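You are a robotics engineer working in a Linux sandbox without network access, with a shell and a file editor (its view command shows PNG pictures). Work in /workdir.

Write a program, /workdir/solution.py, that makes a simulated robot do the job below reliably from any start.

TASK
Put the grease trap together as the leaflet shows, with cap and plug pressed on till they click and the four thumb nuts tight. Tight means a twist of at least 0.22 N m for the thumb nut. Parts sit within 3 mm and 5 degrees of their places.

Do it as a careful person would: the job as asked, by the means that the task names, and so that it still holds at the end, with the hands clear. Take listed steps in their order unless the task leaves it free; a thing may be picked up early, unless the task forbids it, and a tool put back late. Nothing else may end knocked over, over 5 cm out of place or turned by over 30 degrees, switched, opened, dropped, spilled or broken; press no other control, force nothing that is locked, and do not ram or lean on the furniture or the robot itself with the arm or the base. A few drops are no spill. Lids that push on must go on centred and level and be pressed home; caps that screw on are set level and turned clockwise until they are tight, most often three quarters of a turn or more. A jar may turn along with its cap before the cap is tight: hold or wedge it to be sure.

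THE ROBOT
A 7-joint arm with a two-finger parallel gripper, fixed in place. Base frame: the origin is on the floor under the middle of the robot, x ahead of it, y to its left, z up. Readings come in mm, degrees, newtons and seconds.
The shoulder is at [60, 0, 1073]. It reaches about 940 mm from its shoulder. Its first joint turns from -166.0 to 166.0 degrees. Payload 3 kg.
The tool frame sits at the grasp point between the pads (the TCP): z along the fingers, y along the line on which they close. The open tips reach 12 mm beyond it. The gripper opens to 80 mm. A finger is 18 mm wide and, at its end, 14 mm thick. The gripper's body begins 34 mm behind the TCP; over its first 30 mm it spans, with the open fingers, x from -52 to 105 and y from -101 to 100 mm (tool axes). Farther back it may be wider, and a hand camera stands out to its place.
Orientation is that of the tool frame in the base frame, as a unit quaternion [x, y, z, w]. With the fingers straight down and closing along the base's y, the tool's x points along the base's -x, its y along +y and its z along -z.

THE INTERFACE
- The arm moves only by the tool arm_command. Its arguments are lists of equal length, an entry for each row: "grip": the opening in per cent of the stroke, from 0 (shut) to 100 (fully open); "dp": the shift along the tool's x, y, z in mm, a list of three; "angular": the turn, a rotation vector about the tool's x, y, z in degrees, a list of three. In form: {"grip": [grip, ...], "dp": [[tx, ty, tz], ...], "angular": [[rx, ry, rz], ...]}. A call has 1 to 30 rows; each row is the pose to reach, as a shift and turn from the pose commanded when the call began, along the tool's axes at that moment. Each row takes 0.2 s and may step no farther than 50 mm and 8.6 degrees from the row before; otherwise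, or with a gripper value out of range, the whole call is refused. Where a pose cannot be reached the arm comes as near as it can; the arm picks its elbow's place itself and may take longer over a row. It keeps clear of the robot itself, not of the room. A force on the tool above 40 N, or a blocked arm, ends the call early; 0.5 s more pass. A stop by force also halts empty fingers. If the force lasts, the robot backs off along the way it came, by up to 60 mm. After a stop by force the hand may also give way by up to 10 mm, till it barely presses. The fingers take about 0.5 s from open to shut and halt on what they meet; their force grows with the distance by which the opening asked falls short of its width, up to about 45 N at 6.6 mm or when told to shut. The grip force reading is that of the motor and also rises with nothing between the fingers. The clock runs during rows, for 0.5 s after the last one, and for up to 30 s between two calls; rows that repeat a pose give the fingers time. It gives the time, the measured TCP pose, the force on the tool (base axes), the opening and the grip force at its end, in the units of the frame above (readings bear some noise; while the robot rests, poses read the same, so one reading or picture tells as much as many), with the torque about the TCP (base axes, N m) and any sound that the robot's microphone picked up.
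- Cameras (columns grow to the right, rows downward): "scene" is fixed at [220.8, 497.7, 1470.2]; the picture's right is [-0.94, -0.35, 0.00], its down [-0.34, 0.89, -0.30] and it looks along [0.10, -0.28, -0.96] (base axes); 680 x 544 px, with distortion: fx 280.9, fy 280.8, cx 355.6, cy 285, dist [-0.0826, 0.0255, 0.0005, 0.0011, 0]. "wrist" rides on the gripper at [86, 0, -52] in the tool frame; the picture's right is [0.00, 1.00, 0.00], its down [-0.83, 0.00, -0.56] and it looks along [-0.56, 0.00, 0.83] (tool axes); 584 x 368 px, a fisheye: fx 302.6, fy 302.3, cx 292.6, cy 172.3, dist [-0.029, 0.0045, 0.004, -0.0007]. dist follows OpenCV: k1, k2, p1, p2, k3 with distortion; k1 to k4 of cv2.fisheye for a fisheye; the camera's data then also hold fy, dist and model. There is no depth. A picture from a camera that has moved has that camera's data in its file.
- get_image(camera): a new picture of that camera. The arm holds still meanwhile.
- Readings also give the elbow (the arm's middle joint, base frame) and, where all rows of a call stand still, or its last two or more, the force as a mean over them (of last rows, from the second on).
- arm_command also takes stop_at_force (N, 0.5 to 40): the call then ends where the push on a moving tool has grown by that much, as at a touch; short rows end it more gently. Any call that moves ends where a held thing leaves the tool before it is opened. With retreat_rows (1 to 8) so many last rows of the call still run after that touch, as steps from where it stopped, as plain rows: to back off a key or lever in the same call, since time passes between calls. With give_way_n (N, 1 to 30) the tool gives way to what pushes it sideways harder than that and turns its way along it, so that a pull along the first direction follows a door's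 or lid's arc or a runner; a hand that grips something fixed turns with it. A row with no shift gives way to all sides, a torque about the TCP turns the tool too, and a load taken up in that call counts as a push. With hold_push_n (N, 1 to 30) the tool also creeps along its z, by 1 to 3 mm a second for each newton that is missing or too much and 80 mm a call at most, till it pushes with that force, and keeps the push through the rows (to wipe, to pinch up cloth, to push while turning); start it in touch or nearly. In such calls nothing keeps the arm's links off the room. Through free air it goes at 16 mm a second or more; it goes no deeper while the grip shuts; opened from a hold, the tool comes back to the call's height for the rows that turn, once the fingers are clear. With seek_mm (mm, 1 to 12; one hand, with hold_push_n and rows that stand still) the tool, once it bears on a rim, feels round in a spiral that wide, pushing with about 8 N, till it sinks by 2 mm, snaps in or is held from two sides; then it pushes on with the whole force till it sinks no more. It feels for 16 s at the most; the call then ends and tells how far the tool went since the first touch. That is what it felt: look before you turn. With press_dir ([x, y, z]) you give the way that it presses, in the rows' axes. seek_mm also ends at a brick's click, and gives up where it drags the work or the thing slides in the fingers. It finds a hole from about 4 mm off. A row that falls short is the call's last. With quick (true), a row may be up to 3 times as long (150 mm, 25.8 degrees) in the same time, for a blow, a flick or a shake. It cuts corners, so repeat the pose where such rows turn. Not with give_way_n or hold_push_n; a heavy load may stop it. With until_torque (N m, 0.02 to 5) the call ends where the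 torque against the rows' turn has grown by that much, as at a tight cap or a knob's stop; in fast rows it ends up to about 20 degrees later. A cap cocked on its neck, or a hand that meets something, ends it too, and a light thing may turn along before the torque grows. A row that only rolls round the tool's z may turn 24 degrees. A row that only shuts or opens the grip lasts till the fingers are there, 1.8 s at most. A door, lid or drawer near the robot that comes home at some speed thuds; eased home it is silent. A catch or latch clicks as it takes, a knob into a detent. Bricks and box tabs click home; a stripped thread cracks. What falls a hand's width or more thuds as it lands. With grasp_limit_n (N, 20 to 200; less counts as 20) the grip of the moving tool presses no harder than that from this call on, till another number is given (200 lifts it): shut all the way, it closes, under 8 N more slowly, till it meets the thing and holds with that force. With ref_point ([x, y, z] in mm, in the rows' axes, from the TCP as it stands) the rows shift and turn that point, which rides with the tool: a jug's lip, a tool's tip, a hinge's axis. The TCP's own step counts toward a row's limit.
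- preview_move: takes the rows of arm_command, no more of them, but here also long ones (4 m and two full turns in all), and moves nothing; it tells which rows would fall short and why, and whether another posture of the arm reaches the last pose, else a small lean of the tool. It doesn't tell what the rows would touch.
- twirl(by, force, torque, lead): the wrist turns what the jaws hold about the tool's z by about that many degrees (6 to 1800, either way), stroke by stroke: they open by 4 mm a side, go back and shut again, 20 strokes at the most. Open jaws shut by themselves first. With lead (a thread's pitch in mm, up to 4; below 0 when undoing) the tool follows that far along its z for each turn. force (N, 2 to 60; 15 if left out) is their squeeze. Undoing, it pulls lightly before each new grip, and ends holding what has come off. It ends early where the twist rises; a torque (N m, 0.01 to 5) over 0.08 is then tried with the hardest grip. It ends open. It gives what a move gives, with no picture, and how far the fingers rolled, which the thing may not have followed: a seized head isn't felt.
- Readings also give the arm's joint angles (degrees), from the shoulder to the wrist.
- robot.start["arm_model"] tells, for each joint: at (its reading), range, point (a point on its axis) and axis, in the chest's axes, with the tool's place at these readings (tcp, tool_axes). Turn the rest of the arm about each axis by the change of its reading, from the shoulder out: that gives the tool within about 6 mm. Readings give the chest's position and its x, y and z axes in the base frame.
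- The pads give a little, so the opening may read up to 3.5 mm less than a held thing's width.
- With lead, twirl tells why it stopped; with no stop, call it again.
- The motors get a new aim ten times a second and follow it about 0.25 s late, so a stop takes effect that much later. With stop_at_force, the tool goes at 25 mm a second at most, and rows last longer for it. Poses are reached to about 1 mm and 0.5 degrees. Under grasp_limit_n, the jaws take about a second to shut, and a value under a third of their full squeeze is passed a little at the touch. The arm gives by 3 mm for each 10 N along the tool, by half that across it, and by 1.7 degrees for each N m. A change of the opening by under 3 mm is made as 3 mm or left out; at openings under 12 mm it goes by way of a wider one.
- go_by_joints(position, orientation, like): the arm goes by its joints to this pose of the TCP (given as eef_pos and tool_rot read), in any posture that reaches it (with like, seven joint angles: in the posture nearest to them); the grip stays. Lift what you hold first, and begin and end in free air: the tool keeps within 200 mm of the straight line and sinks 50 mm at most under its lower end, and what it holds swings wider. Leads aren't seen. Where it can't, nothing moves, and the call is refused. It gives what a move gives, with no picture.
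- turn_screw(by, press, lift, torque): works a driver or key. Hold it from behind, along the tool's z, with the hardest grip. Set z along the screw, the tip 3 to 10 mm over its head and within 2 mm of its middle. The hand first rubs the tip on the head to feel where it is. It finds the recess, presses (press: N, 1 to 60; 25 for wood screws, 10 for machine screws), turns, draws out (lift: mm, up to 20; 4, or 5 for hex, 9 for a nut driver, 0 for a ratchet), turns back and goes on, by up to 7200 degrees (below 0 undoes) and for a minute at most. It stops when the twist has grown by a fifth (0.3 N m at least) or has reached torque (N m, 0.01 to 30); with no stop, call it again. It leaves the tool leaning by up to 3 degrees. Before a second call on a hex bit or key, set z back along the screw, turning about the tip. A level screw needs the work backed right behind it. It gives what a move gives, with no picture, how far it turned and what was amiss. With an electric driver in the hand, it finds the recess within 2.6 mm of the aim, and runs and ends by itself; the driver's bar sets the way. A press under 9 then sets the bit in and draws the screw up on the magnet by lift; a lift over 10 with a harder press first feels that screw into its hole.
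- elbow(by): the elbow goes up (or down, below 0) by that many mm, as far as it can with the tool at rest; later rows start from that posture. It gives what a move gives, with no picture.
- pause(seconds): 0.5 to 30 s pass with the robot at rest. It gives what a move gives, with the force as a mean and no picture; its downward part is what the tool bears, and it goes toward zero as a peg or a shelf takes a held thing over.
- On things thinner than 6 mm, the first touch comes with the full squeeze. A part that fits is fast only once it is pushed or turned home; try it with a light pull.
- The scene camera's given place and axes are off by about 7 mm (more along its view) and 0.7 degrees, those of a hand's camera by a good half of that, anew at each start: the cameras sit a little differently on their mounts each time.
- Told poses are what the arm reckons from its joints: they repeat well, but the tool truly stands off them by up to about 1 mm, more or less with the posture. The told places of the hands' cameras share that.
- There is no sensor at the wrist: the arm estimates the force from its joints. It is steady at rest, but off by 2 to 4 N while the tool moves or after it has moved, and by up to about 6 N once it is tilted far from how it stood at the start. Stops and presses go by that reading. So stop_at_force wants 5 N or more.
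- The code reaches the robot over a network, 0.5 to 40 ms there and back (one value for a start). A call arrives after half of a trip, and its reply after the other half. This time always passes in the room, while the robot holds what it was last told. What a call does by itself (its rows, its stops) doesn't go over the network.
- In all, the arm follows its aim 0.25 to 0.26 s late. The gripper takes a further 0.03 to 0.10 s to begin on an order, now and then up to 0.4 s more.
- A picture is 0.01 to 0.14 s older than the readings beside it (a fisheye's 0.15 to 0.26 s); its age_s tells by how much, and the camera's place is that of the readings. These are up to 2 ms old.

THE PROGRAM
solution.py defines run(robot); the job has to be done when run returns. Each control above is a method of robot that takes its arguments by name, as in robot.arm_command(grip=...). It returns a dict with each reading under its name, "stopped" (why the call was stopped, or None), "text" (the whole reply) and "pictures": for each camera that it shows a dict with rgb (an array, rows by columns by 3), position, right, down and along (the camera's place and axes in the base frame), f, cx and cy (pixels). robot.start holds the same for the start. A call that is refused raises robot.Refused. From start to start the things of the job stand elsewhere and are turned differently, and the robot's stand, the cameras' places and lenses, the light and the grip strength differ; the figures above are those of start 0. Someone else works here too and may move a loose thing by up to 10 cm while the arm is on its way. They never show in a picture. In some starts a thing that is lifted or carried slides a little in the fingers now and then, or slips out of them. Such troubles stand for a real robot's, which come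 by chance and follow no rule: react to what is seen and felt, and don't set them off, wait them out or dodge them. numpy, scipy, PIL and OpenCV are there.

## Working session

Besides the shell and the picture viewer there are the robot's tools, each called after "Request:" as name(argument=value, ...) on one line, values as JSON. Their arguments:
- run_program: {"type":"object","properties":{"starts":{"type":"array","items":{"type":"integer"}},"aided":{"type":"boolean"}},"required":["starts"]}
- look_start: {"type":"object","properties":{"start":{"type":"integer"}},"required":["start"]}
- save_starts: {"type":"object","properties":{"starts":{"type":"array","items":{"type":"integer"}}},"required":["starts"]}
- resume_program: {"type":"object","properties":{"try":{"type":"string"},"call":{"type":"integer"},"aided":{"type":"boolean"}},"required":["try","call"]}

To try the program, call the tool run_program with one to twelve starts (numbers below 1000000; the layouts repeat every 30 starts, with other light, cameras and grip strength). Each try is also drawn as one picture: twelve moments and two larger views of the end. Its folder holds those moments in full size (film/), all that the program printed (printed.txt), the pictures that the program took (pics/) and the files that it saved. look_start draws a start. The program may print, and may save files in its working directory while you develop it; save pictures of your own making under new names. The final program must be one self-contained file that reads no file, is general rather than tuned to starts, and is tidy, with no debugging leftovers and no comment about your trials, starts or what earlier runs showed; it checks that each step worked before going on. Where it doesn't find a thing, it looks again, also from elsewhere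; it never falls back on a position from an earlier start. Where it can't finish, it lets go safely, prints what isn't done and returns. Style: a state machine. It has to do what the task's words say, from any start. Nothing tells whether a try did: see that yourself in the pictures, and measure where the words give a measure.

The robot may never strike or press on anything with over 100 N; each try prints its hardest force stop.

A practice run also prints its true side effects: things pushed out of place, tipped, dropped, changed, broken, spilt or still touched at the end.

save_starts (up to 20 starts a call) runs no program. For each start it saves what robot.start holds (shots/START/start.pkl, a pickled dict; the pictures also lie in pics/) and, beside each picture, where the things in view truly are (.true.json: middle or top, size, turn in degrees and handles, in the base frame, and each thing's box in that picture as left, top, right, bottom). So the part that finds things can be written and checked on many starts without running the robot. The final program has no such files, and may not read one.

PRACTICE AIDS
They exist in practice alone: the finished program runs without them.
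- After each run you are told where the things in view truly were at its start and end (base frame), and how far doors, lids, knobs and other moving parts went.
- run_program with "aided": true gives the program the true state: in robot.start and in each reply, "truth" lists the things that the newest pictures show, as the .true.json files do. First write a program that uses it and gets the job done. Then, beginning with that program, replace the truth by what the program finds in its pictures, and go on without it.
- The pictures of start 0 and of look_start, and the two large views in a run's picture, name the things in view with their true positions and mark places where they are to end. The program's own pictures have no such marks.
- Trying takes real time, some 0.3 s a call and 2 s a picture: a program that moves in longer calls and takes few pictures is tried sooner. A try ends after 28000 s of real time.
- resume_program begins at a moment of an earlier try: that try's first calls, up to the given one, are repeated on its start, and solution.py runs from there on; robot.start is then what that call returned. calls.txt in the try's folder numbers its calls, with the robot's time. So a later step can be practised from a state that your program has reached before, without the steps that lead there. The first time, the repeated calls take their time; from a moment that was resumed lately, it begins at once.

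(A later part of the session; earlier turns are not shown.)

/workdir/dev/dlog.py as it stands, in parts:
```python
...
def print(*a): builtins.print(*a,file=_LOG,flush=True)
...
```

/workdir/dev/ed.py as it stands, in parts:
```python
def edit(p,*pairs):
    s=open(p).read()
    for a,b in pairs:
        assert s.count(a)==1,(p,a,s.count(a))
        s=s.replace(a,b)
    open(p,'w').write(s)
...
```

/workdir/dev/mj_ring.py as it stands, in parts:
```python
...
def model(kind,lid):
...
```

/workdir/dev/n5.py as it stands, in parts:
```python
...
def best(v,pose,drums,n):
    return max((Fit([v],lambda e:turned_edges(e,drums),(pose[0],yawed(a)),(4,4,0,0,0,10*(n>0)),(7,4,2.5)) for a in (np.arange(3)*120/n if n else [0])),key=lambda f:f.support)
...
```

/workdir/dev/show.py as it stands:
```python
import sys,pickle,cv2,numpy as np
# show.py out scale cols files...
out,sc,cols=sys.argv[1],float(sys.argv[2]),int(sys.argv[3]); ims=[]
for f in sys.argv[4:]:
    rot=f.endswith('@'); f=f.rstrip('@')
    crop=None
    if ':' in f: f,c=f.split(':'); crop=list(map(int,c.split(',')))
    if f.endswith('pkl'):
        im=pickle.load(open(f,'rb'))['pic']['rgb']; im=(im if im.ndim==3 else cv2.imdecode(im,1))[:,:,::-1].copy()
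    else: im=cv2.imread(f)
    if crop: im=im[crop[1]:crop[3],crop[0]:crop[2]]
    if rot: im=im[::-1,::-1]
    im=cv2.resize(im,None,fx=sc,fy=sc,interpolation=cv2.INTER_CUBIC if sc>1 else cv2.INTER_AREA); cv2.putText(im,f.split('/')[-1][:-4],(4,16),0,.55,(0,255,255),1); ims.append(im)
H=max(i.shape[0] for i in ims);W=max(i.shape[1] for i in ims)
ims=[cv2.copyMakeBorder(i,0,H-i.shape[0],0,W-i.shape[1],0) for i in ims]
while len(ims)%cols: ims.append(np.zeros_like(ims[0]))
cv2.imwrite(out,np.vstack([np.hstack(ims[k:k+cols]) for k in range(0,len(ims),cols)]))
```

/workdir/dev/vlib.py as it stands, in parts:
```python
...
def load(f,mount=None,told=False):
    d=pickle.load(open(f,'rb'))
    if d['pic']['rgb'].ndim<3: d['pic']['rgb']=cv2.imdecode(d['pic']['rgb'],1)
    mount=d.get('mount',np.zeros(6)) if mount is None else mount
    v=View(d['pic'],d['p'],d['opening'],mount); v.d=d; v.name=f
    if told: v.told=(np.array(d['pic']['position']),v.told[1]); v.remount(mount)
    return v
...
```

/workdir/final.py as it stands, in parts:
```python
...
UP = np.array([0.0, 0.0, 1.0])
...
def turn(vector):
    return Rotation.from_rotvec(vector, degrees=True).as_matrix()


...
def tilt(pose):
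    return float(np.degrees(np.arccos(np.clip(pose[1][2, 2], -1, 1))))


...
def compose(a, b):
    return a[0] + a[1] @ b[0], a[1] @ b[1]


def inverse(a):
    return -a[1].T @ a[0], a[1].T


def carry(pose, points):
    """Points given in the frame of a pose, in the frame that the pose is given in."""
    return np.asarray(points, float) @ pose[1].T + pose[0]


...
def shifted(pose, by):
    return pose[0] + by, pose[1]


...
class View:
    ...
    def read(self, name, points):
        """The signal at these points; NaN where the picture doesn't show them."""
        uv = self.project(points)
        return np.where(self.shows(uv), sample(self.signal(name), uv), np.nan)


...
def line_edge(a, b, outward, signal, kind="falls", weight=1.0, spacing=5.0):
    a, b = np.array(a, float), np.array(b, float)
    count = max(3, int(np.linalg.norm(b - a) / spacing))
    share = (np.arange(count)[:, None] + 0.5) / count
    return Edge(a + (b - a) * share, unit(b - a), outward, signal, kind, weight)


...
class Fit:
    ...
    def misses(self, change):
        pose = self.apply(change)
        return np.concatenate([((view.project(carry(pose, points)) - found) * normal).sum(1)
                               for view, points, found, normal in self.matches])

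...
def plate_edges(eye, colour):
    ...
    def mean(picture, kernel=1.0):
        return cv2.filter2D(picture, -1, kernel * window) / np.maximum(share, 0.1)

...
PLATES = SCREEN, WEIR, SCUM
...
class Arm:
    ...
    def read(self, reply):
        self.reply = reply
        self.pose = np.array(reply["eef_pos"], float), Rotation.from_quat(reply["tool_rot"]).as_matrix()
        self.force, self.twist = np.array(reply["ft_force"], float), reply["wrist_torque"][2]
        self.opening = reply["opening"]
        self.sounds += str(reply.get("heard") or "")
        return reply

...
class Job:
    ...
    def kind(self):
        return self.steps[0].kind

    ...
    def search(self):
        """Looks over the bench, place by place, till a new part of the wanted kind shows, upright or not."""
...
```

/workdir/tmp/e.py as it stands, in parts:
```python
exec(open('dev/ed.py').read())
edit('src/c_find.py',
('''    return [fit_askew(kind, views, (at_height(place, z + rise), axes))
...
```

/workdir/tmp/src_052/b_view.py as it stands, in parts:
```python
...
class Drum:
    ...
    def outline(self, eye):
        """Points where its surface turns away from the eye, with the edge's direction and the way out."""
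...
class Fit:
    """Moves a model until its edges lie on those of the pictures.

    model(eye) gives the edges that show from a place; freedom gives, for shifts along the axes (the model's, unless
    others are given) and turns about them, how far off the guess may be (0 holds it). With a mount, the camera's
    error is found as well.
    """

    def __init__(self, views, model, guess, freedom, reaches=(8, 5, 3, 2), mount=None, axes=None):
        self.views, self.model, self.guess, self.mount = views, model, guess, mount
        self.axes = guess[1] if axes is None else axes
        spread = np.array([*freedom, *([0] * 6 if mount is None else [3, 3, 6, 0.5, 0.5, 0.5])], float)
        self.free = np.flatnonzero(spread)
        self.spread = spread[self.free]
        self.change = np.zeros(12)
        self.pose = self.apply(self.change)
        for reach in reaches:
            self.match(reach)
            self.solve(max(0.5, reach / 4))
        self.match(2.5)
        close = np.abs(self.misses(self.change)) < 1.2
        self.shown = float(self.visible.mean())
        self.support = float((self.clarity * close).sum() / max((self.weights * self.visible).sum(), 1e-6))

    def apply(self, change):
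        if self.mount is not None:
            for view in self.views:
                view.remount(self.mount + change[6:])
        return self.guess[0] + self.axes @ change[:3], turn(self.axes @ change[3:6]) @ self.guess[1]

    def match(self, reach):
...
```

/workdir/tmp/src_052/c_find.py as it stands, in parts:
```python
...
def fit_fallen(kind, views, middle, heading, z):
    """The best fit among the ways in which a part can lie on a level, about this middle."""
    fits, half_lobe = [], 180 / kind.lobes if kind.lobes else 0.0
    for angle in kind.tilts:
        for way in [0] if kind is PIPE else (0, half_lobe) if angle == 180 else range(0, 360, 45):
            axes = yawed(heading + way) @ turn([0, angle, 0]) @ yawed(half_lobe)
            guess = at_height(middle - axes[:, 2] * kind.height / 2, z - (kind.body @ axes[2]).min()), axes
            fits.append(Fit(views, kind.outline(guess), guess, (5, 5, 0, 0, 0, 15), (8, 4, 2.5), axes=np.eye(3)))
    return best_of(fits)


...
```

```bash
cd /workdir && ls runs/054_start221/ | grep -E "v05[5-9]|v06[0-9]" | tr '\n' ' '; python3 dev/show.py tmp/a.png 1.25 2 $(ls runs/054_start221/v0*_approach.pkl | sed -n '9,11p') runs/054_start220/v026_bring.pkl
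```

```text
v055_find.pkl v056_find.pkl v057_approach.pkl v058_bring.pkl v059_check.pkl v060_find.pkl v061_find.pkl v062_approach.pkl v063_bring.pkl v064_check.pkl v065_find.pkl v066_find.pkl v067_approach.pkl v068_bring.pkl v069_check.pkl 
```

View /workdir/tmp/a.png

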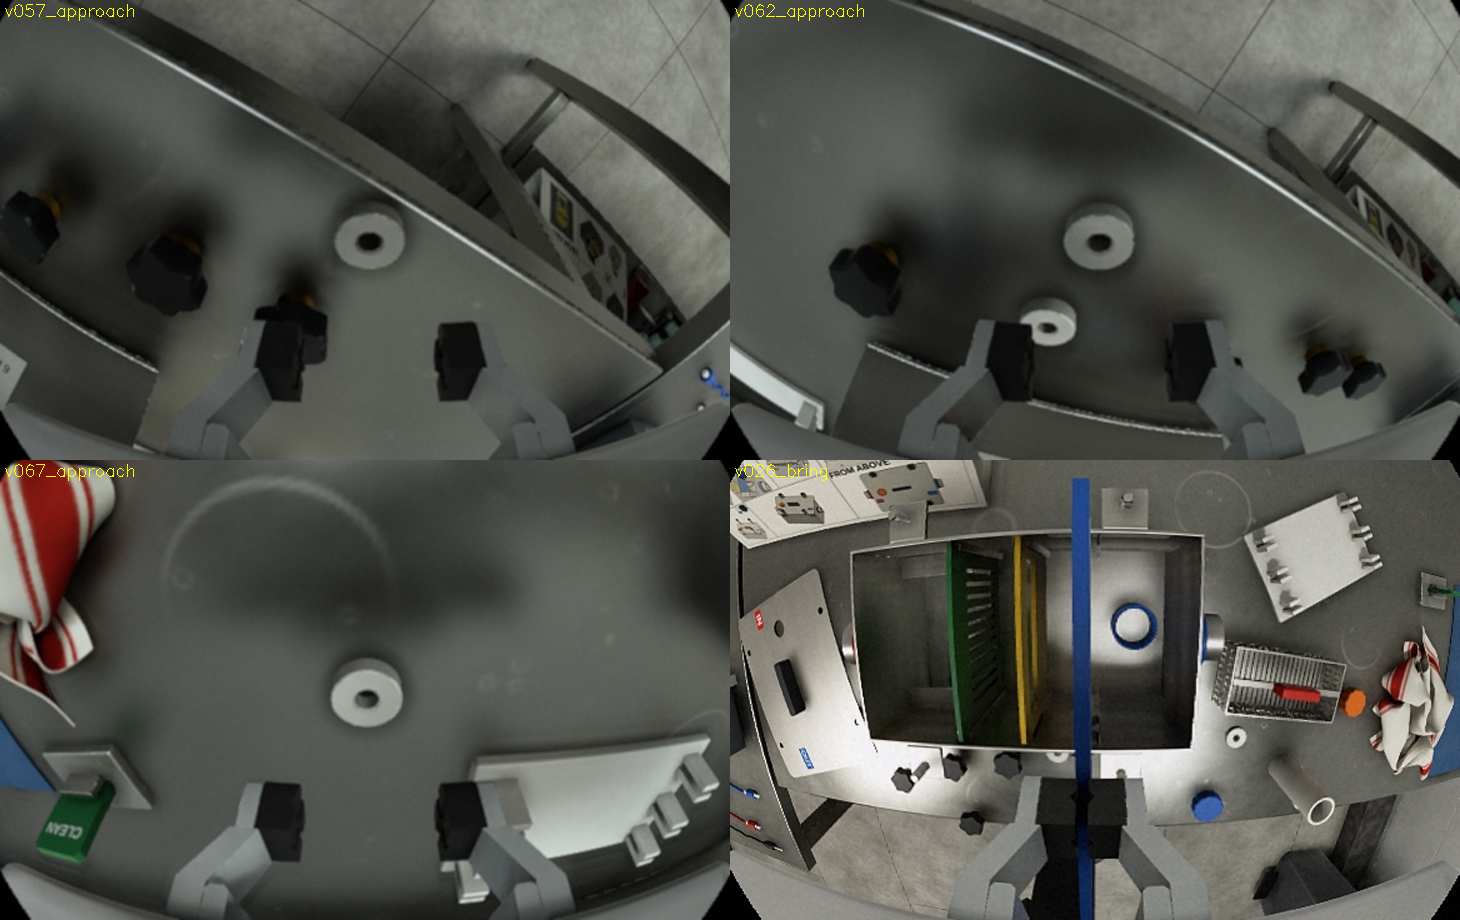

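```bash
cd /workdir && cat dev/replan.py; cat > tmp/t2.py <<'E'
exec(open('dev/replan.py').read().split('if __name__')[0])
import re
seen={}
for f in sorted(glob.glob('runs/0[2-5]*/log.txt')):
    lay=int(f.split('start')[1].split('/')[0])%30
    L=open(f).read().split('\n')
    for i,l in enumerate(L):
        m=re.search(r'\] approach (\w+ plate) .* pitch (\S+) roll (\S+) off (\S+) .* spin (\S+) room (\S+)',l)
        if m and i+1<len(L) and 'look' in L[i+1]:
            seen.setdefault((lay,m.group(1)),[]).append((os.path.dirname(f)+'/'+L[i+1].split()[1]+'.pkl',m.groups()[1:]))
pickle.dump(seen,open('tmp/plategrasps.pk','wb'))
for lay in range(30):
    print(lay,*['%s:%s'%(k[:3],'/'.join(seen[lay,k][-1][1])) if (lay,k) in seen else '-' for k in ('screen plate','weir plate','scum plate')])
E
python3 tmp/t2.py
```

```text
exec(open('dev/vlib.py').read())
def bench_of(f):
    d=pickle.load(open(f,'rb')); K={k.name:k for k in PARTS}
    b=Bench(d['trap'],[Thing(K[n],p,s) for n,p,s in d['things']],leaflet(d['trap'])[:d['done']],set(),[Thing(K[n],p,s) for n,p,s in d['vacant']])
    return b,leaflet(d['trap'])[d['done']]
0 scr:0/0/0/-54/6 wei:0/0/0/-51/8 scu:-4/0/0/-53/12
1 scr:0/-3/-45/73/7 wei:0/0/0/68/7 scu:-4/0/0/69/12
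2 scr:0/-3/-15/77/6 wei:0/0/0/74/7 scu:-4/0/0/75/12
3 scr:0/0/0/-73/7 wei:0/0/0/-71/7 scu:-4/0/0/-72/12
4 scr:0/0/-15/-56/7 wei:0/0/0/-52/7 scu:-4/0/0/-53/12
5 scr:12/3/-45/-55/5 wei:0/0/0/-50/7 scu:-12/0/15/128/12
6 scr:0/0/0/-70/7 wei:0/0/0/-68/7 scu:-4/0/0/-69/12
7 scr:0/-3/0/101/7 wei:0/0/0/-78/7 scu:-4/0/0/-79/12
8 scr:0/0/0/-53/6 wei:0/0/0/-50/7 scu:-4/0/0/-52/12
9 scr:0/0/0/-61/7 wei:0/0/0/-59/7 scu:-4/0/0/-60/12
10 scr:12/12/-45/-46/3 wei:4/0/-45/-41/7 scu:-4/0/0/3/-0
11 scr:0/-3/0/89/7 wei:0/0/0/89/7 scu:-4/0/0/90/12
12 scr:-8/-15/45/114/2 wei:0/0/-30/-62/6 scu:-16/-6/15/117/12
13 scr:0/0/0/90/7 wei:0/0/0/90/7 scu:-4/0/0/90/12
14 scr:0/0/0/85/7 wei:0/0/0/84/7 scu:-4/0/0/84/12
15 scr:4/0/-45/-49/7 wei:0/0/0/-43/7 scu:-8/0/0/135/12
16 scr:0/-9/0/97/5 wei:0/0/0/98/8 scu:-4/0/0/98/12
17 scr:0/0/0/87/7 wei:0/0/0/87/7 scu:-4/0/0/87/12
18 scr:4/12/-45/-73/4 wei:0/0/0/-68/7 scu:-12/-3/0/111/12
19 scr:0/0/0/90/7 wei:0/0/0/90/7 scu:-4/0/0/90/12
20 scr:0/-9/-15/77/5 wei:0/0/0/74/8 scu:0/0/30/-103/12
21 scr:0/0/0/-53/7 wei:0/0/0/-50/7 scu:-4/0/0/-52/12
22 scr:0/0/0/-79/7 wei:0/0/0/-77/7 scu:-4/0/0/-78/12
23 scr:0/0/0/-46/7 wei:0/0/0/-42/8 scu:-4/0/0/-44/12
24 scr:0/0/0/-69/7 wei:0/0/0/-67/7 scu:-4/0/0/-68/12
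25 scr:-12/0/30/136/6 wei:0/0/0/-39/8 scu:-8/0/0/139/12
26 scr:0/0/0/-70/7 wei:0/0/0/-68/7 scu:-4/0/0/-69/12
27 scr:0/0/-30/76/7 wei:0/0/0/72/7 scu:-4/0/0/73/12
28 scr:-4/-9/15/102/5 wei:0/0/0/-76/7 scu:-4/0/0/104/12
29 scr:0/0/0/-79/7 wei:0/0/0/-77/7 scu:-4/0/0/-78/12
```

```bash
cd /workdir && python3 - <<'E'
exec(open('dev/ed.py').read())
edit('src/b_view.py',
('''    model(eye) gives the edges that show from a place; freedom gives, for shifts along the axes (the model's, unless
    others are given) and turns about them, how far off the guess may be (0 holds it). With a mount, the camera's
    error is found as well.
''','''    model(eye) gives the edges that show from a place; freedom gives, for shifts along the axes of a frame (the model's,
    unless another is given) and turns about them, how far off the guess may be (0 holds it). With a mount, the
    camera's error is found as well.
'''),
('mount=None, axes=None):','mount=None, frame=None):'),
('        self.axes = guess[1] if axes is None else axes\n','        self.frame = frame or guess\n'),
('''        return self.guess[0] + self.axes @ change[:3], turn(self.axes @ change[3:6]) @ self.guess[1]
''','''        pivot, axes = self.frame
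        return compose((pivot + axes @ change[:3], turn(axes @ change[3:6])), shifted(self.guess, -pivot))
'''))
edit('src/c_find.py',
('''            fits.append(Fit(views, kind.outline(guess), guess, (5, 5, 0, 0, 0, 15), (8, 4, 2.5), axes=np.eye(3)))
''','''            level = guess[0], np.eye(3)
            fits.append(Fit(views, kind.outline(guess), guess, (5, 5, 0, 0, 0, 15), (8, 4, 2.5), frame=level))
'''))
E
cat > tmp/t3.py <<'E'
exec(open('dev/vlib.py').read())
import re
V=[]
for f in sorted(glob.glob('runs/0[2-5]*/v*_bring.pkl')):
    d=pickle.load(open(f,'rb'))
    if 'plate' not in str(d.get('kind')) or not d.get('truth'): continue
    T=[t for t in d['truth'] if t['name']==d['kind']]
    if T: V.append(f)
pickle.dump(V,open('tmp/platebring.pk','wb')); print(len(V))
d=pickle.load(open(V[0],'rb')); print([t for t in d['truth'] if t['name']==d['kind']])
E
python3 tmp/t3.py
```

```text
298
[{'name': 'screen plate', 'centre': [515.0, 547.0, 1005.0], 'size': [154.0, 4.0, 139.0], 'yaw': 45.0, 'tilt': 1, 'foot_top_z': [934.0, 1076.0]}]
```

```bash
cd /workdir && cat > tmp/t4.py <<'E'
exec(open('dev/vlib.py').read())
from multiprocessing import Pool
V=pickle.load(open('tmp/platebring.pk','rb'))
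def held_edges(eye,colour):
    edges=plate_edges(eye,colour)
    if abs(eye[1])>2.1:
        s=np.sign(eye[1]); edges.append(line_edge((-72,2.1*s,139),(72,2.1*s,139),(0,s,1),colour,'jumps',1.0,3.0))
    return edges
def old(v,k,held):
    for tip,sag in [(t,s) for s in (0,6) for t in (0,4,-4,9,-9)]:
        guess=compose(v.tool,compose((np.array([0.,0,sag]),turn([0,tip,0])),held))
        fit=Fit([v],k.edges,guess,(4,1,4,1,4,1),(10,6,4,2.5))
        if fit.support>.68: return fit.pose,fit.support
    return compose(v.tool,held),0
def new(v,k,held,model=None,sig=.6,pen=(.002,.004)):
    col=COL[k]; best=None
    model=(lambda e:held_edges(e,col)) if model else k.edges
    for tip,sag in [(0,0),(0,6),(0,12),(0,18),(4,0),(-4,0),(9,0),(-9,0),(5,8),(-5,8)]:
        guess=compose(v.tool,compose((np.array([0.,0,sag]),turn([0,tip,0])),held))
        fit=Fit([v],model,guess,(1.5,1.5,5,1.5,3,1.5),(10,6,4,2.5),frame=v.tool)
        m=fit.misses(fit.change); sc=(fit.clarity*np.exp(-.5*(m/sig)**2)).sum()/max((fit.weights*fit.visible).sum(),1e-6)
        t,s=tip+fit.change[4],sag+fit.change[2]
        sc-=pen[0]*abs(s)+pen[1]*abs(t)*2
        if best is None or sc>best[0]: best=(sc,fit)
    fit=best[1]
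    return (fit.pose,fit.support) if fit.support>.55 else (compose(v.tool,held),0)
COL=dict(zip(PLATES,('green','yellow','blue')))
def one(f):
    v=load(f); d=v.d; k=[k for k in PLATES if k.name==d['kind']][0]; T=[t for t in d['truth'] if t['name']==k.name][0]
    nom=compose(v.tool,d['held']); out=[]
    if np.linalg.norm(T['centre']-carry(nom,UP*69.5))>45: return None
    tt=np.degrees(np.arcsin(min((np.ptp(T['foot_top_z'])-139.2)/150,1))) if T['tilt']<5 else T['tilt']
    for pose,sup in [(nom,1),old(v,k,d['held']),new(v,k,d['held']),new(v,k,d['held'],1)]:
        e=carry(inverse(pose),T['centre'])-UP*69.5; out.append([*e,tilt(pose),sup])
    return f,carry(inverse(nom),v.eye),tt,np.array(out)
if __name__=='__main__':
    R=[r for r in Pool(2).map(one,V) if r]; pickle.dump(R,open('tmp/t4.pk','wb'))
    moved=[r for r in R if np.abs(r[3][0,:3]).max()>3 or abs(r[2]-r[3][0,3])>2]
    for name,S in (('seen',[r for r in R if r not in [] and abs(r[1][0])>79]),('blind',[r for r in R if abs(r[1][0])<=79])) if 0 else ():
        pass
    ids={r[0] for r in moved}
    for name,test in (('seen',lambda r:abs(r[1][0])>79),('blind',lambda r:abs(r[1][0])<=79)):
        S=[r for r in R if test(r) and r[0] not in ids]; A=np.array([r[3] for r in S]); tt=np.array([r[2] for r in S])
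        print(name,len(S))
        for j,n in enumerate(('nom','old','new','new2')): print('  ',n,'rms',np.sqrt((A[:,j,:3]**2).mean(0)),'max',np.abs(A[:,j,:3]).max(0),'tilt rms %.2f max %.1f'%(np.sqrt((A[:,j,3]**2).mean()),A[:,j,3].max()),'fail',(A[:,j,4]==0).sum())
    for r in moved: print(r[0][5:-10],'eye %.0f %.0f'%(abs(r[1][0]),r[1][1]),'T%.0f'%r[2],*['| %5.1f %5.1f t%4.1f %.1f'%(o[0],o[2],o[3],o[4]) for o in r[3]])
E
time python3 tmp/t4.py
```

```text
seen 223
   nom rms [0.67 0.54 0.39] max [2.56 1.83 1.  ] tilt rms 0.20 max 0.6 fail 0
   old rms [0.91 0.63 1.12] max [4.27 2.12 3.27] tilt rms 0.42 max 2.1 fail 0
   new rms [1.22 0.68 2.65] max [ 8.75  2.   11.8 ] tilt rms 0.76 max 7.2 fail 0
   new2 rms [0.94 0.63 2.63] max [4.84 2.   9.27] tilt rms 0.44 max 2.0 fail 0
blind 44
   nom rms [0.96 0.56 0.61] max [2.9  1.91 1.89] tilt rms 0.21 max 0.4 fail 0
   old rms [1.05 0.66 1.43] max [2.53 2.3  2.97] tilt rms 0.73 max 2.2 fail 0
   new rms [1.61 0.83 2.52] max [7.65 2.52 6.11] tilt rms 1.56 max 8.3 fail 0
   new2 rms [1.38 0.78 2.26] max [4.13 2.52 6.2 ] tilt rms 1.18 max 3.8 fail 0
020_start105/v025 eye 72 2 T6 |   8.7  -0.4 t 0.7 1.0 |   6.3  -3.3 t 1.7 1.0 |   7.7  -2.6 t 0.3 0.9 |   5.6  -1.9 t 2.0 0.9
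020_start105/v027 eye 68 3 T11 |  11.7  -1.8 t 0.3 1.0 |   6.9  -3.4 t 3.6 1.0 |   6.6  -4.4 t 4.6 1.0 |  10.6  -5.8 t 1.3 0.9
020_start105/v029 eye 71 3 T19 |  17.5  -0.3 t 0.2 1.0 |  26.1   3.7 t 8.9 0.7 |   7.8  -4.3 t 9.5 0.9 |   6.5  -6.3 t11.2 0.7
020_start105/v031 eye 62 2 T31 |  30.2   5.9 t 0.2 1.0 |  22.4   0.8 t 8.7 0.7 |  37.5  11.9 t 9.1 0.7 |  37.6  11.6 t 9.0 0.8
020_start105/v033 eye 72 3 T26 |  26.9   3.8 t 0.6 1.0 |  33.4  14.6 t 9.5 0.7 |  34.6   8.6 t 9.4 0.7 |  26.5  10.1 t 0.7 0.6
020_start105/v035 eye 61 2 T39 |  36.0  18.0 t 0.4 1.0 |  36.0  18.0 t 0.4 0.0 |  30.8  24.0 t 4.3 0.7 |  31.6  36.8 t 0.8 0.8
027_start130/v097 eye 41 -0 T2 |   3.9   1.9 t 0.6 1.0 |   3.1   3.7 t 1.1 1.0 |   8.2   2.3 t 3.8 1.0 |   8.2   2.3 t 3.8 1.0
027_start130/v099 eye 38 -0 T3 |  11.4   1.3 t 0.5 1.0 |  10.8   2.9 t 0.9 0.9 |  15.6   2.4 t 3.8 1.0 |  15.6   2.4 t 3.8 1.0
027_start142/v016 eye 92 4 T0 |   0.5 -16.8 t 0.1 1.0 |  -1.8 -16.2 t 1.2 0.7 |  -0.6  -6.2 t 0.6 0.9 |   0.6   2.3 t 0.2 0.9
033_start140/v016 eye 102 1 T-0 |   0.1   3.3 t 0.2 1.0 |  -0.9   2.7 t 0.4 1.0 |  -0.8   2.5 t 0.4 1.0 |  -0.8   2.5 t 0.4 1.0
033_start145/v022 eye 90 -1 T0 |  -0.1 -17.6 t 0.3 1.0 |   0.4 -16.6 t 0.9 0.8 |  -0.0   3.0 t 0.3 1.0 |  -0.0   3.0 t 0.3 1.0
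039_start152/v028 eye 76 -1 T1 |  -1.0 -11.5 t 0.4 1.0 |   0.8  -2.7 t 0.5 0.9 |   0.1  -1.1 t 0.6 1.0 |   0.1  -1.1 t 0.6 1.0
041_start162/v089 eye 70 7 T7 |   7.6  -8.5 t 0.1 1.0 |   4.3  -8.5 t 2.0 0.8 |   8.1  -6.9 t 2.5 0.9 |   4.1   4.0 t 3.7 0.8
051_start162/v025 eye 59 -6 T5 |  -4.4  -1.1 t 0.3 1.0 |  -2.0  -0.9 t 1.0 0.9 |  -2.0   0.8 t 1.9 1.0 |  -1.7   1.7 t 2.2 0.9
051_start162/v027 eye 61 -6 T42 | -26.5 -22.3 t 0.2 1.0 | -26.5 -22.3 t 0.2 0.0 | -26.5 -22.3 t 0.2 0.0 | -24.4 -24.6 t 1.0 0.6
053_start120/v018 eye 91 -0 T13 | -14.8   2.9 t 0.4 1.0 |  -0.8   2.7 t12.5 0.9 |  -0.7   2.7 t12.6 1.0 |  -0.7   2.7 t12.6 1.0
053_start128/v038 eye 70 -1 T37 | -24.6 -11.4 t 0.1 1.0 | -24.6 -11.4 t 0.1 0.0 | -24.6 -11.4 t 0.1 0.0 | -24.6 -11.4 t 0.1 0.0
053_start128/v040 eye 70 -1 T39 | -27.5 -11.4 t 0.1 1.0 | -27.5 -11.4 t 0.1 0.0 | -27.5 -11.4 t 0.1 0.0 | -27.5 -11.4 t 0.1 0.0
053_start132/v024 eye 120 1 T8 |   6.2   6.7 t 0.1 1.0 |  -2.9   2.9 t 7.3 0.9 |  -3.0   4.8 t 7.6 1.0 |  -3.0   4.8 t 7.6 1.0
053_start132/v035 eye 65 -1 T37 | -27.1 -12.5 t 0.1 1.0 | -27.1 -12.5 t 0.1 0.0 | -32.3 -11.5 t 4.0 0.6 | -32.3 -11.5 t 4.0 0.6
053_start132/v037 eye 65 -1 T38 | -28.7 -11.3 t 0.2 1.0 | -28.7 -11.3 t 0.2 0.0 | -29.4   7.4 t 0.3 0.6 | -29.4   7.4 t 0.3 0.6
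053_start132/v039 eye 65 -1 T37 | -27.6 -11.8 t 0.2 1.0 | -27.6 -11.8 t 0.2 0.0 | -28.4   6.9 t 0.1 0.6 | -28.4   6.9 t 0.1 0.6
053_start132/v041 eye 65 -1 T38 | -29.7 -12.3 t 0.1 1.0 | -29.7 -12.3 t 0.1 0.0 | -30.6   5.9 t 0.2 0.6 | -30.6   5.9 t 0.2 0.6
053_start132/v043 eye 65 -1 T38 | -29.6 -11.6 t 0.2 1.0 | -29.6 -11.6 t 0.2 0.0 | -30.4   7.0 t 0.2 0.6 | -30.4   7.0 t 0.2 0.6
053_start137/v017 eye 95 1 T13 | -13.2   2.0 t 0.4 1.0 |   1.0   0.2 t12.8 1.0 |   1.0   0.2 t12.9 1.0 |   1.0   0.2 t12.9 1.0
053_start137/v028 eye 74 1 T14 |  15.5   2.4 t 0.2 1.0 |   1.2  -0.5 t13.4 0.7 |   0.9  -0.1 t13.7 0.9 |   0.9  -0.1 t13.7 0.9
054_start210/v021 eye 88 1 T-0 |  -0.8 -11.6 t 0.0 1.0 |  -0.7  -3.9 t 0.4 0.9 |  -0.7   2.1 t 0.1 1.0 |  -0.7   2.1 t 0.1 1.0
054_start220/v026 eye 47 -3 T-0 |  -6.3 -15.0 t 0.2 1.0 |   5.1 -11.9 t10.0 1.0 |  -2.7  -5.7 t 5.3 1.0 |  -9.2  -2.3 t 1.3 1.0
054_start220/v028 eye 29 -2 T29 |  24.3  -0.2 t 0.2 1.0 |  23.4  -1.3 t 0.8 0.8 |  12.7  -8.4 t10.1 1.0 |  24.4  -0.6 t 0.4 0.9
054_start220/v038 eye 80 3 T88 | -10.5  -6.7 t 0.1 1.0 |  -7.6  -7.0 t 1.6 1.0 |  -7.8  -2.3 t 1.8 1.0 |  -7.7  -5.1 t 1.7 1.0
real	0m47.313s
user	1m30.176s
sys	0m1.534s
```

```bash
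cd /workdir && cat > tmp/t5.py <<'E'
exec(open('tmp/t4.py').read().split('def old')[0])
COL=dict(zip(PLATES,('green','yellow','blue')))
def one(f):
    v=load(f); d=v.d; k=[k for k in PLATES if k.name==d['kind']][0]; T=[t for t in d['truth'] if t['name']==k.name][0]
    nom=compose(v.tool,d['held']); e0=carry(inverse(nom),T['centre'])-UP*69.5
    tt=np.degrees(np.arcsin(min((np.ptp(T['foot_top_z'])-139.2)/150,1))) if T['tilt']<5 else T['tilt']
    if tt>20: return None
    model=lambda e:held_edges(e,COL[k])
    still=Fit([v],model,nom,(.5,1.5,.5,1.5,.2,1.5),(10,6,4,2.5),frame=v.tool); F=[]
    for tip,sag in [(0,0),(0,6),(0,12),(0,18),(4,0),(-4,0),(9,0),(-9,0),(5,8),(-5,8)]:
        guess=compose(v.tool,compose((np.array([0.,0,sag]),turn([0,tip,0])),d['held']))
        fit=Fit([v],model,guess,(1,1.5,2.5,1.5,1.5,1.5),(10,6,4,2.5),frame=v.tool)
        F.append([fit.support,tip+fit.change[4],sag+fit.change[2],*(carry(inverse(fit.pose),T['centre'])-UP*69.5),tilt(fit.pose)])
    return f,carry(inverse(nom),v.eye),tt,e0,still.support,still.change[:6],np.array(F),carry(inverse(still.pose),T['centre'])-UP*69.5
if __name__=='__main__':
    R=[r for r in Pool(2).map(one,V) if r]; pickle.dump(R,open('tmp/t5.pk','wb'))
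E
python3 tmp/t5.py; cat > tmp/t6.py <<'E'
import pickle,numpy as np
np.set_printoptions(precision=2,suppress=True,linewidth=170)
R=pickle.load(open('tmp/t5.pk','rb'))
mv=lambda r:np.abs(r[3]).max()>3.5 or r[2]>2.6
S=[r for r in R if not mv(r)]
print(len(S),'still sup pct',np.percentile([r[4] for r in S],[0,1,3,5,10,25,50]),'gain',np.percentile([r[6][:,0].max()-r[4] for r in S],[50,75,90,95,99,100]))
print('still err rms',np.sqrt(np.mean([r[7]**2 for r in S],0)),'nom',np.sqrt(np.mean([r[3]**2 for r in S],0)))
for r in [r for r in R if mv(r)]+sorted(S,key=lambda r:r[4]-r[6][:,0].max())[:10]:
    F=r[6]; b=F[np.argmax(F[:,0]-.002*np.abs(F[:,2])-.008*np.abs(F[:,1]))]
    print('M' if mv(r) else 's',r[0][5:-10],'eye %3.0f %2.0f'%(abs(r[1][0]),r[1][1]),'T%.0f'%r[2],r[3][[0,2]],'still %.2f best %.2f tip %.1f sag %.1f err %.1f %.1f'%(r[4],*b[:4],b[5]))
E
python3 tmp/t6.py
```

```text
268 still sup pct [0.53 0.66 0.74 0.8  0.86 0.94 1.  ] gain [0.   0.02 0.07 0.12 0.24 0.37]
still err rms [0.75 0.65 0.49] nom [0.73 0.54 0.48]
M 020_start105/v025 eye  72  2 T6 [ 8.65 -0.38] still 0.74 best 0.89 tip 0.8 sag -2.3 err 8.1 -2.8
M 020_start105/v027 eye  68  3 T11 [11.65 -1.82] still 0.58 best 1.00 tip 4.6 sag -1.3 err 7.0 -4.2
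M 020_start105/v029 eye  71  3 T19 [17.47 -0.32] still 0.50 best 0.87 tip 9.9 sag -2.8 err 7.3 -6.2
M 027_start130/v097 eye  41 -0 T2 [3.92 1.88] still 1.00 best 1.00 tip -0.3 sag 0.6 err 4.1 2.6
M 027_start130/v099 eye  38 -0 T3 [11.44  1.28] still 1.00 best 1.00 tip 0.3 sag 5.2 err 9.0 5.9
M 027_start142/v016 eye  92  4 T0 [  0.47 -16.8 ] still 0.69 best 0.91 tip 0.2 sag 18.6 err 0.5 1.8
M 033_start145/v022 eye  90 -1 T0 [ -0.09 -17.6 ] still 0.79 best 1.00 tip -0.3 sag 16.5 err 0.4 -1.1
M 039_start152/v028 eye  76 -1 T1 [ -0.99 -11.5 ] still 0.85 best 0.94 tip -0.8 sag 8.6 err 0.8 -2.8
M 041_start162/v023 eye  79 -7 T-0 [-195.69 -184.66] still 0.26 best 0.28 tip 0.2 sag 5.5 err -191.5 -178.3
M 041_start162/v089 eye  70  7 T7 [ 7.59 -8.45] still 0.72 best 0.93 tip -1.3 sag 5.1 err 5.6 -3.1
M 051_start162/v025 eye  59 -6 T5 [-4.43 -1.14] still 0.88 best 0.91 tip -1.0 sag 1.7 err -3.4 0.8
M 053_start120/v018 eye  91 -0 T13 [-14.77   2.9 ] still 0.22 best 0.95 tip -12.9 sag 1.7 err -0.9 2.8
M 053_start132/v024 eye 120  1 T8 [6.19 6.74] still 0.32 best 1.00 tip -8.0 sag 0.8 err -2.2 2.6
M 053_start137/v017 eye  95  1 T13 [-13.24   1.95] still 0.32 best 1.00 tip -13.2 sag -0.0 err 1.0 0.4
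M 053_start137/v028 eye  74  1 T14 [15.52  2.41] still 0.41 best 0.74 tip 13.5 sag -1.1 err 1.1 -0.5
M 054_start210/v021 eye  88  1 T-0 [ -0.85 -11.6 ] still 0.81 best 1.00 tip 0.1 sag 13.1 err -0.8 1.5
M 054_start220/v026 eye  47 -3 T-0 [ -6.28 -15.03] still 0.74 best 1.00 tip -9.5 sag 1.3 err 6.0 -11.3
s 054_start218/v013 eye  86 -3 T-0 [0.46 0.  ] still 0.53 best 0.90 tip 0.5 sag 3.3 err 0.6 3.3
s 023_start127/v018 eye  79  0 T0 [-1.09 -0.2 ] still 0.65 best 1.00 tip 0.8 sag 3.0 err 0.3 2.8
s 027_start141/v021 eye  82  5 T-0 [ 1.13 -0.51] still 0.74 best 1.00 tip -0.1 sag 0.7 err 0.5 0.2
s 053_start128/v027 eye  89  1 T1 [0.95 0.46] still 0.74 best 0.96 tip 1.5 sag -0.1 err -0.5 0.3
s 033_start120/v027 eye  79  0 T-0 [-0.22 -0.7 ] still 0.79 best 0.98 tip 0.0 sag 0.6 err -0.1 -0.1
s 051_start163/v025 eye  81  5 T-0 [ 0.64 -0.5 ] still 0.80 best 0.98 tip 0.5 sag 5.9 err 1.1 5.4
s 020_start118/v035 eye  70 -1 T-0 [ 1.31 -0.11] still 0.82 best 1.00 tip -0.2 sag 1.4 err 0.2 1.1
s 039_start161/v021 eye  91 -4 T-0 [0.54 0.3 ] still 0.61 best 0.79 tip -1.3 sag 1.3 err -1.0 1.5
s 027_start130/v089 eye  49  0 T-0 [ 0.14 -0.78] still 0.83 best 1.00 tip 0.3 sag 5.3 err -2.0 4.2
s 023_start143/v018 eye  89 -3 T-0 [-0.35 -0.2 ] still 0.76 best 0.90 tip 2.3 sag -0.9 err 3.6 -1.1
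```

```bash
cd /workdir; ls; wc -l src/*.py; cat src/d_arm.py
```

```text
dev
final.py
pics
runs
shots
solution.py
src
start0
tmp
    84 src/a_base.py
   306 src/b_view.py
   348 src/c_find.py
   167 src/d_arm.py
   569 src/e_plan.py
   636 src/f_job.py
  2110 total

# ---------------------------------------------------------------- the arm

SHOULDER = np.array([60.0, 0.0, 1073.0])
FINGERS_DOWN = np.diag([-1.0, 1.0, -1.0])
UPPER_ARM, FOREARM = 326.6, 392.8
WRIST_BACK, WRIST_SIDE = 207.0, 88.0    # from the TCP to the point where the wrist joints cross
WRIST_NEAR, WRIST_FAR = 215.0, 716.5    # how far from the shoulder that point can be
SPIN_RANGE = (-113.0, 203.0)            # the hand's heading, counted from straight outwards
STROKE = 80.0
SHORT = "out of reach"                  # what a reply says of a row that fell short


def hand_axes(heading, pitch=0.0, roll=0.0):
    """Fingers down, the camera looking towards heading; pitch swings the tips that way, roll to its left."""
    return yawed(heading) @ turn([roll, 0, 0]) @ turn([0, -pitch, 0]) @ FINGERS_DOWN


def azimuth(p):
    return bearing(p - SHOULDER)


def wrist_distance(pose):
    back = pose[0] - WRIST_BACK * pose[1][:, 2] - SHOULDER
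    along = back @ pose[1][:, 2]
    return float(np.hypot(along, np.sqrt(max(back @ back - along ** 2, 0.0)) - WRIST_SIDE))


def to_polar(pose):
    """A pose as azimuth, radius, height, spin and lean, in which a straight line is a good way to go."""
    angle = azimuth(pose[0])
    axes = yawed(-angle) @ pose[1] @ FINGERS_DOWN
    hinge = np.cross(UP, axes[:, 2])
    size = np.linalg.norm(hinge)
    lean = hinge * np.degrees(np.arctan2(size, axes[2, 2])) / max(size, 1e-9)
    spin = wrap(bearing((turn(-lean) @ axes)[:, 0]), -135.0)
    return np.array([angle, apart(pose[0], SHOULDER), pose[0][2], spin, lean[0], lean[1]])


def from_polar(c):
    p = at_height(SHOULDER, c[2]) + yawed(c[0])[:, 0] * c[1]
    return p, yawed(c[0]) @ turn([c[4], c[5], 0.0]) @ yawed(c[3]) @ FINGERS_DOWN


def in_reach(pose):
    """The nearer the wrist, the steeper the forearm, and the less the fingers can lean outwards."""
    distance, (spin, _, inwards) = wrist_distance(pose), to_polar(pose)[3:]
    return (WRIST_NEAR <= distance <= WRIST_FAR and SPIN_RANGE[0] <= spin <= SPIN_RANGE[1]
            and inwards >= 10 - distance / 8)


def drawn_in(pose, limit=WRIST_FAR):
    """The pose, brought just as much nearer to the robot as the arm's length asks for."""
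    for _ in range(6):
        excess = wrist_distance(pose) - limit
        if excess <= 0:
            break
        pose = shifted(pose, -yawed(azimuth(pose[0]))[:, 0] * (excess + 0.05))
    return pose


def in_steps(way, step, step_angle):
    """Poses along way(0..1), easing in and out, no farther apart than the steps."""
    for count in range(1, 400):
        share = np.arange(count + 1) / count
        if count > 3:
            share = 0.4 * share + 0.3 * (1 - np.cos(np.pi * share))
        poses = [way(s) for s in share]
        if all(np.linalg.norm(b[0] - a[0]) <= step and angle_between(a, b) <= step_angle
               for a, b in zip(poses, poses[1:])):
            break
    return poses[1:]


def straight(a, b, step=40.0, step_angle=8.0):
    swing = rotvec(a[1].T @ b[1])
    return in_steps(lambda s: (a[0] + (b[0] - a[0]) * s, a[1] @ turn(swing * s)), step, step_angle)


def round_the_robot(a, b, step=45.0):
    first, last = to_polar(a), to_polar(b)
    return in_steps(lambda s: drawn_in(from_polar(first + (last - first) * s)) if 0 < s < 1 else (b if s else a),
                    step, 8.2)


class Slipped(Exception):
    """What the jaws held has left them."""


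class Arm:
    """Sends poses in the base frame as rows, and keeps track of the pose that is commanded."""

    def __init__(self, robot):
        self.robot = robot
        self.sounds = ""             # what the microphone has picked up
        self.gap = STROKE
        self.least_opening = 0.0     # shut jaws that read less have lost what they held
        self.read(robot.start)
        self.aim = self.pose

    def read(self, reply):
        self.reply = reply
        self.pose = np.array(reply["eef_pos"], float), Rotation.from_quat(reply["tool_rot"]).as_matrix()
        self.force, self.twist = np.array(reply["ft_force"], float), reply["wrist_torque"][2]
        self.opening = reply["opening"]
        self.sounds += str(reply.get("heard") or "")
        return reply

    def send(self, poses, **options):
        """Goes through the poses; tells why it didn't get to the last one, or None."""
        poses = straight(self.aim, poses[0], 48.0, 25.0 if options.get("quick") else 8.4) + poses[1:]
        for first in range(0, len(poses), 30):
            rows = poses[first:first + 30]
            origin, axes = self.aim
            reply = self.read(self.robot.arm_command(
                grip=[100.0 * self.gap / STROKE] * len(rows),
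                dp=[(axes.T @ (p - origin)).tolist() for p, _ in rows],
                angular=[rotvec(axes.T @ r).tolist() for _, r in rows], **options))
            stopped = reply["stopped"] or (SHORT if SHORT in reply["text"] else None)
            self.aim = self.pose if stopped or "hold_push_n" in options else rows[-1]
            empty = self.opening < self.least_opening or "left the tool" in str(stopped)
            if self.least_opening and not self.gap and empty:
                raise Slipped
            if stopped:
                return stopped
        return None

    def straighten(self, height):
        """Brings an elbow that has wandered off to a side back over the arm's line, at a height; tells if it did."""
        joints = self.reply["joint angles"]
        if abs(joints[2]) < 20:
            return False
        self.line(drawn_in(shifted(self.aim, UP * max(height - self.aim[0][2], 0.0))))
        angle, _, _, spin, _, _ = to_polar(self.aim)
        like = [angle, joints[1] * np.cos(np.radians(joints[2])), 0.0, joints[3], 0.0, joints[5], -spin]
        try:
            self.read(self.robot.go_by_joints(position=self.aim[0].tolist(), like=like,
                                              orientation=Rotation.from_matrix(self.aim[1]).as_quat().tolist()))
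        except self.robot.Refused:
            self.aim = self.pose
        return True

    def line(self, pose, step=40.0, **options):
        return self.send(straight(self.aim, pose, step), **options)

    def along(self, poses, step, **options):
        """Goes through the poses in rows no longer than the step."""
        rows = []
        for a, b in zip([self.aim] + poses, poses):
            swing = rotvec(a[1].T @ b[1])
            count = int(max(np.linalg.norm(b[0] - a[0]) / step, np.linalg.norm(swing) / 8.0)) + 1
            rows += [(a[0] + (b[0] - a[0]) * k / count, a[1] @ turn(swing * k / count)) for k in range(1, count + 1)]
        return self.send(rows + rows[-1:], **options)

    def grip(self, gap):
        self.gap = gap
        self.send([self.aim])

    def travel(self, pose, height, step=45.0):
        """Up to the height, round the robot, and down to the pose."""
        lift = drawn_in(shifted(self.aim, UP * max(height - self.aim[0][2], 0.0)))
        above = drawn_in(shifted(pose, UP * max(height - pose[0][2], 0.0)))
        poses = []
        for a, b, way in ((self.aim, lift, straight), (lift, above, round_the_robot), (above, pose, straight)):
            if np.linalg.norm(a[0] - b[0]) > 0.2 or not np.allclose(a[1], b[1], atol=2e-3):
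                poses += way(a, b, step)
        return self.send(poses + [pose] * 2)
```

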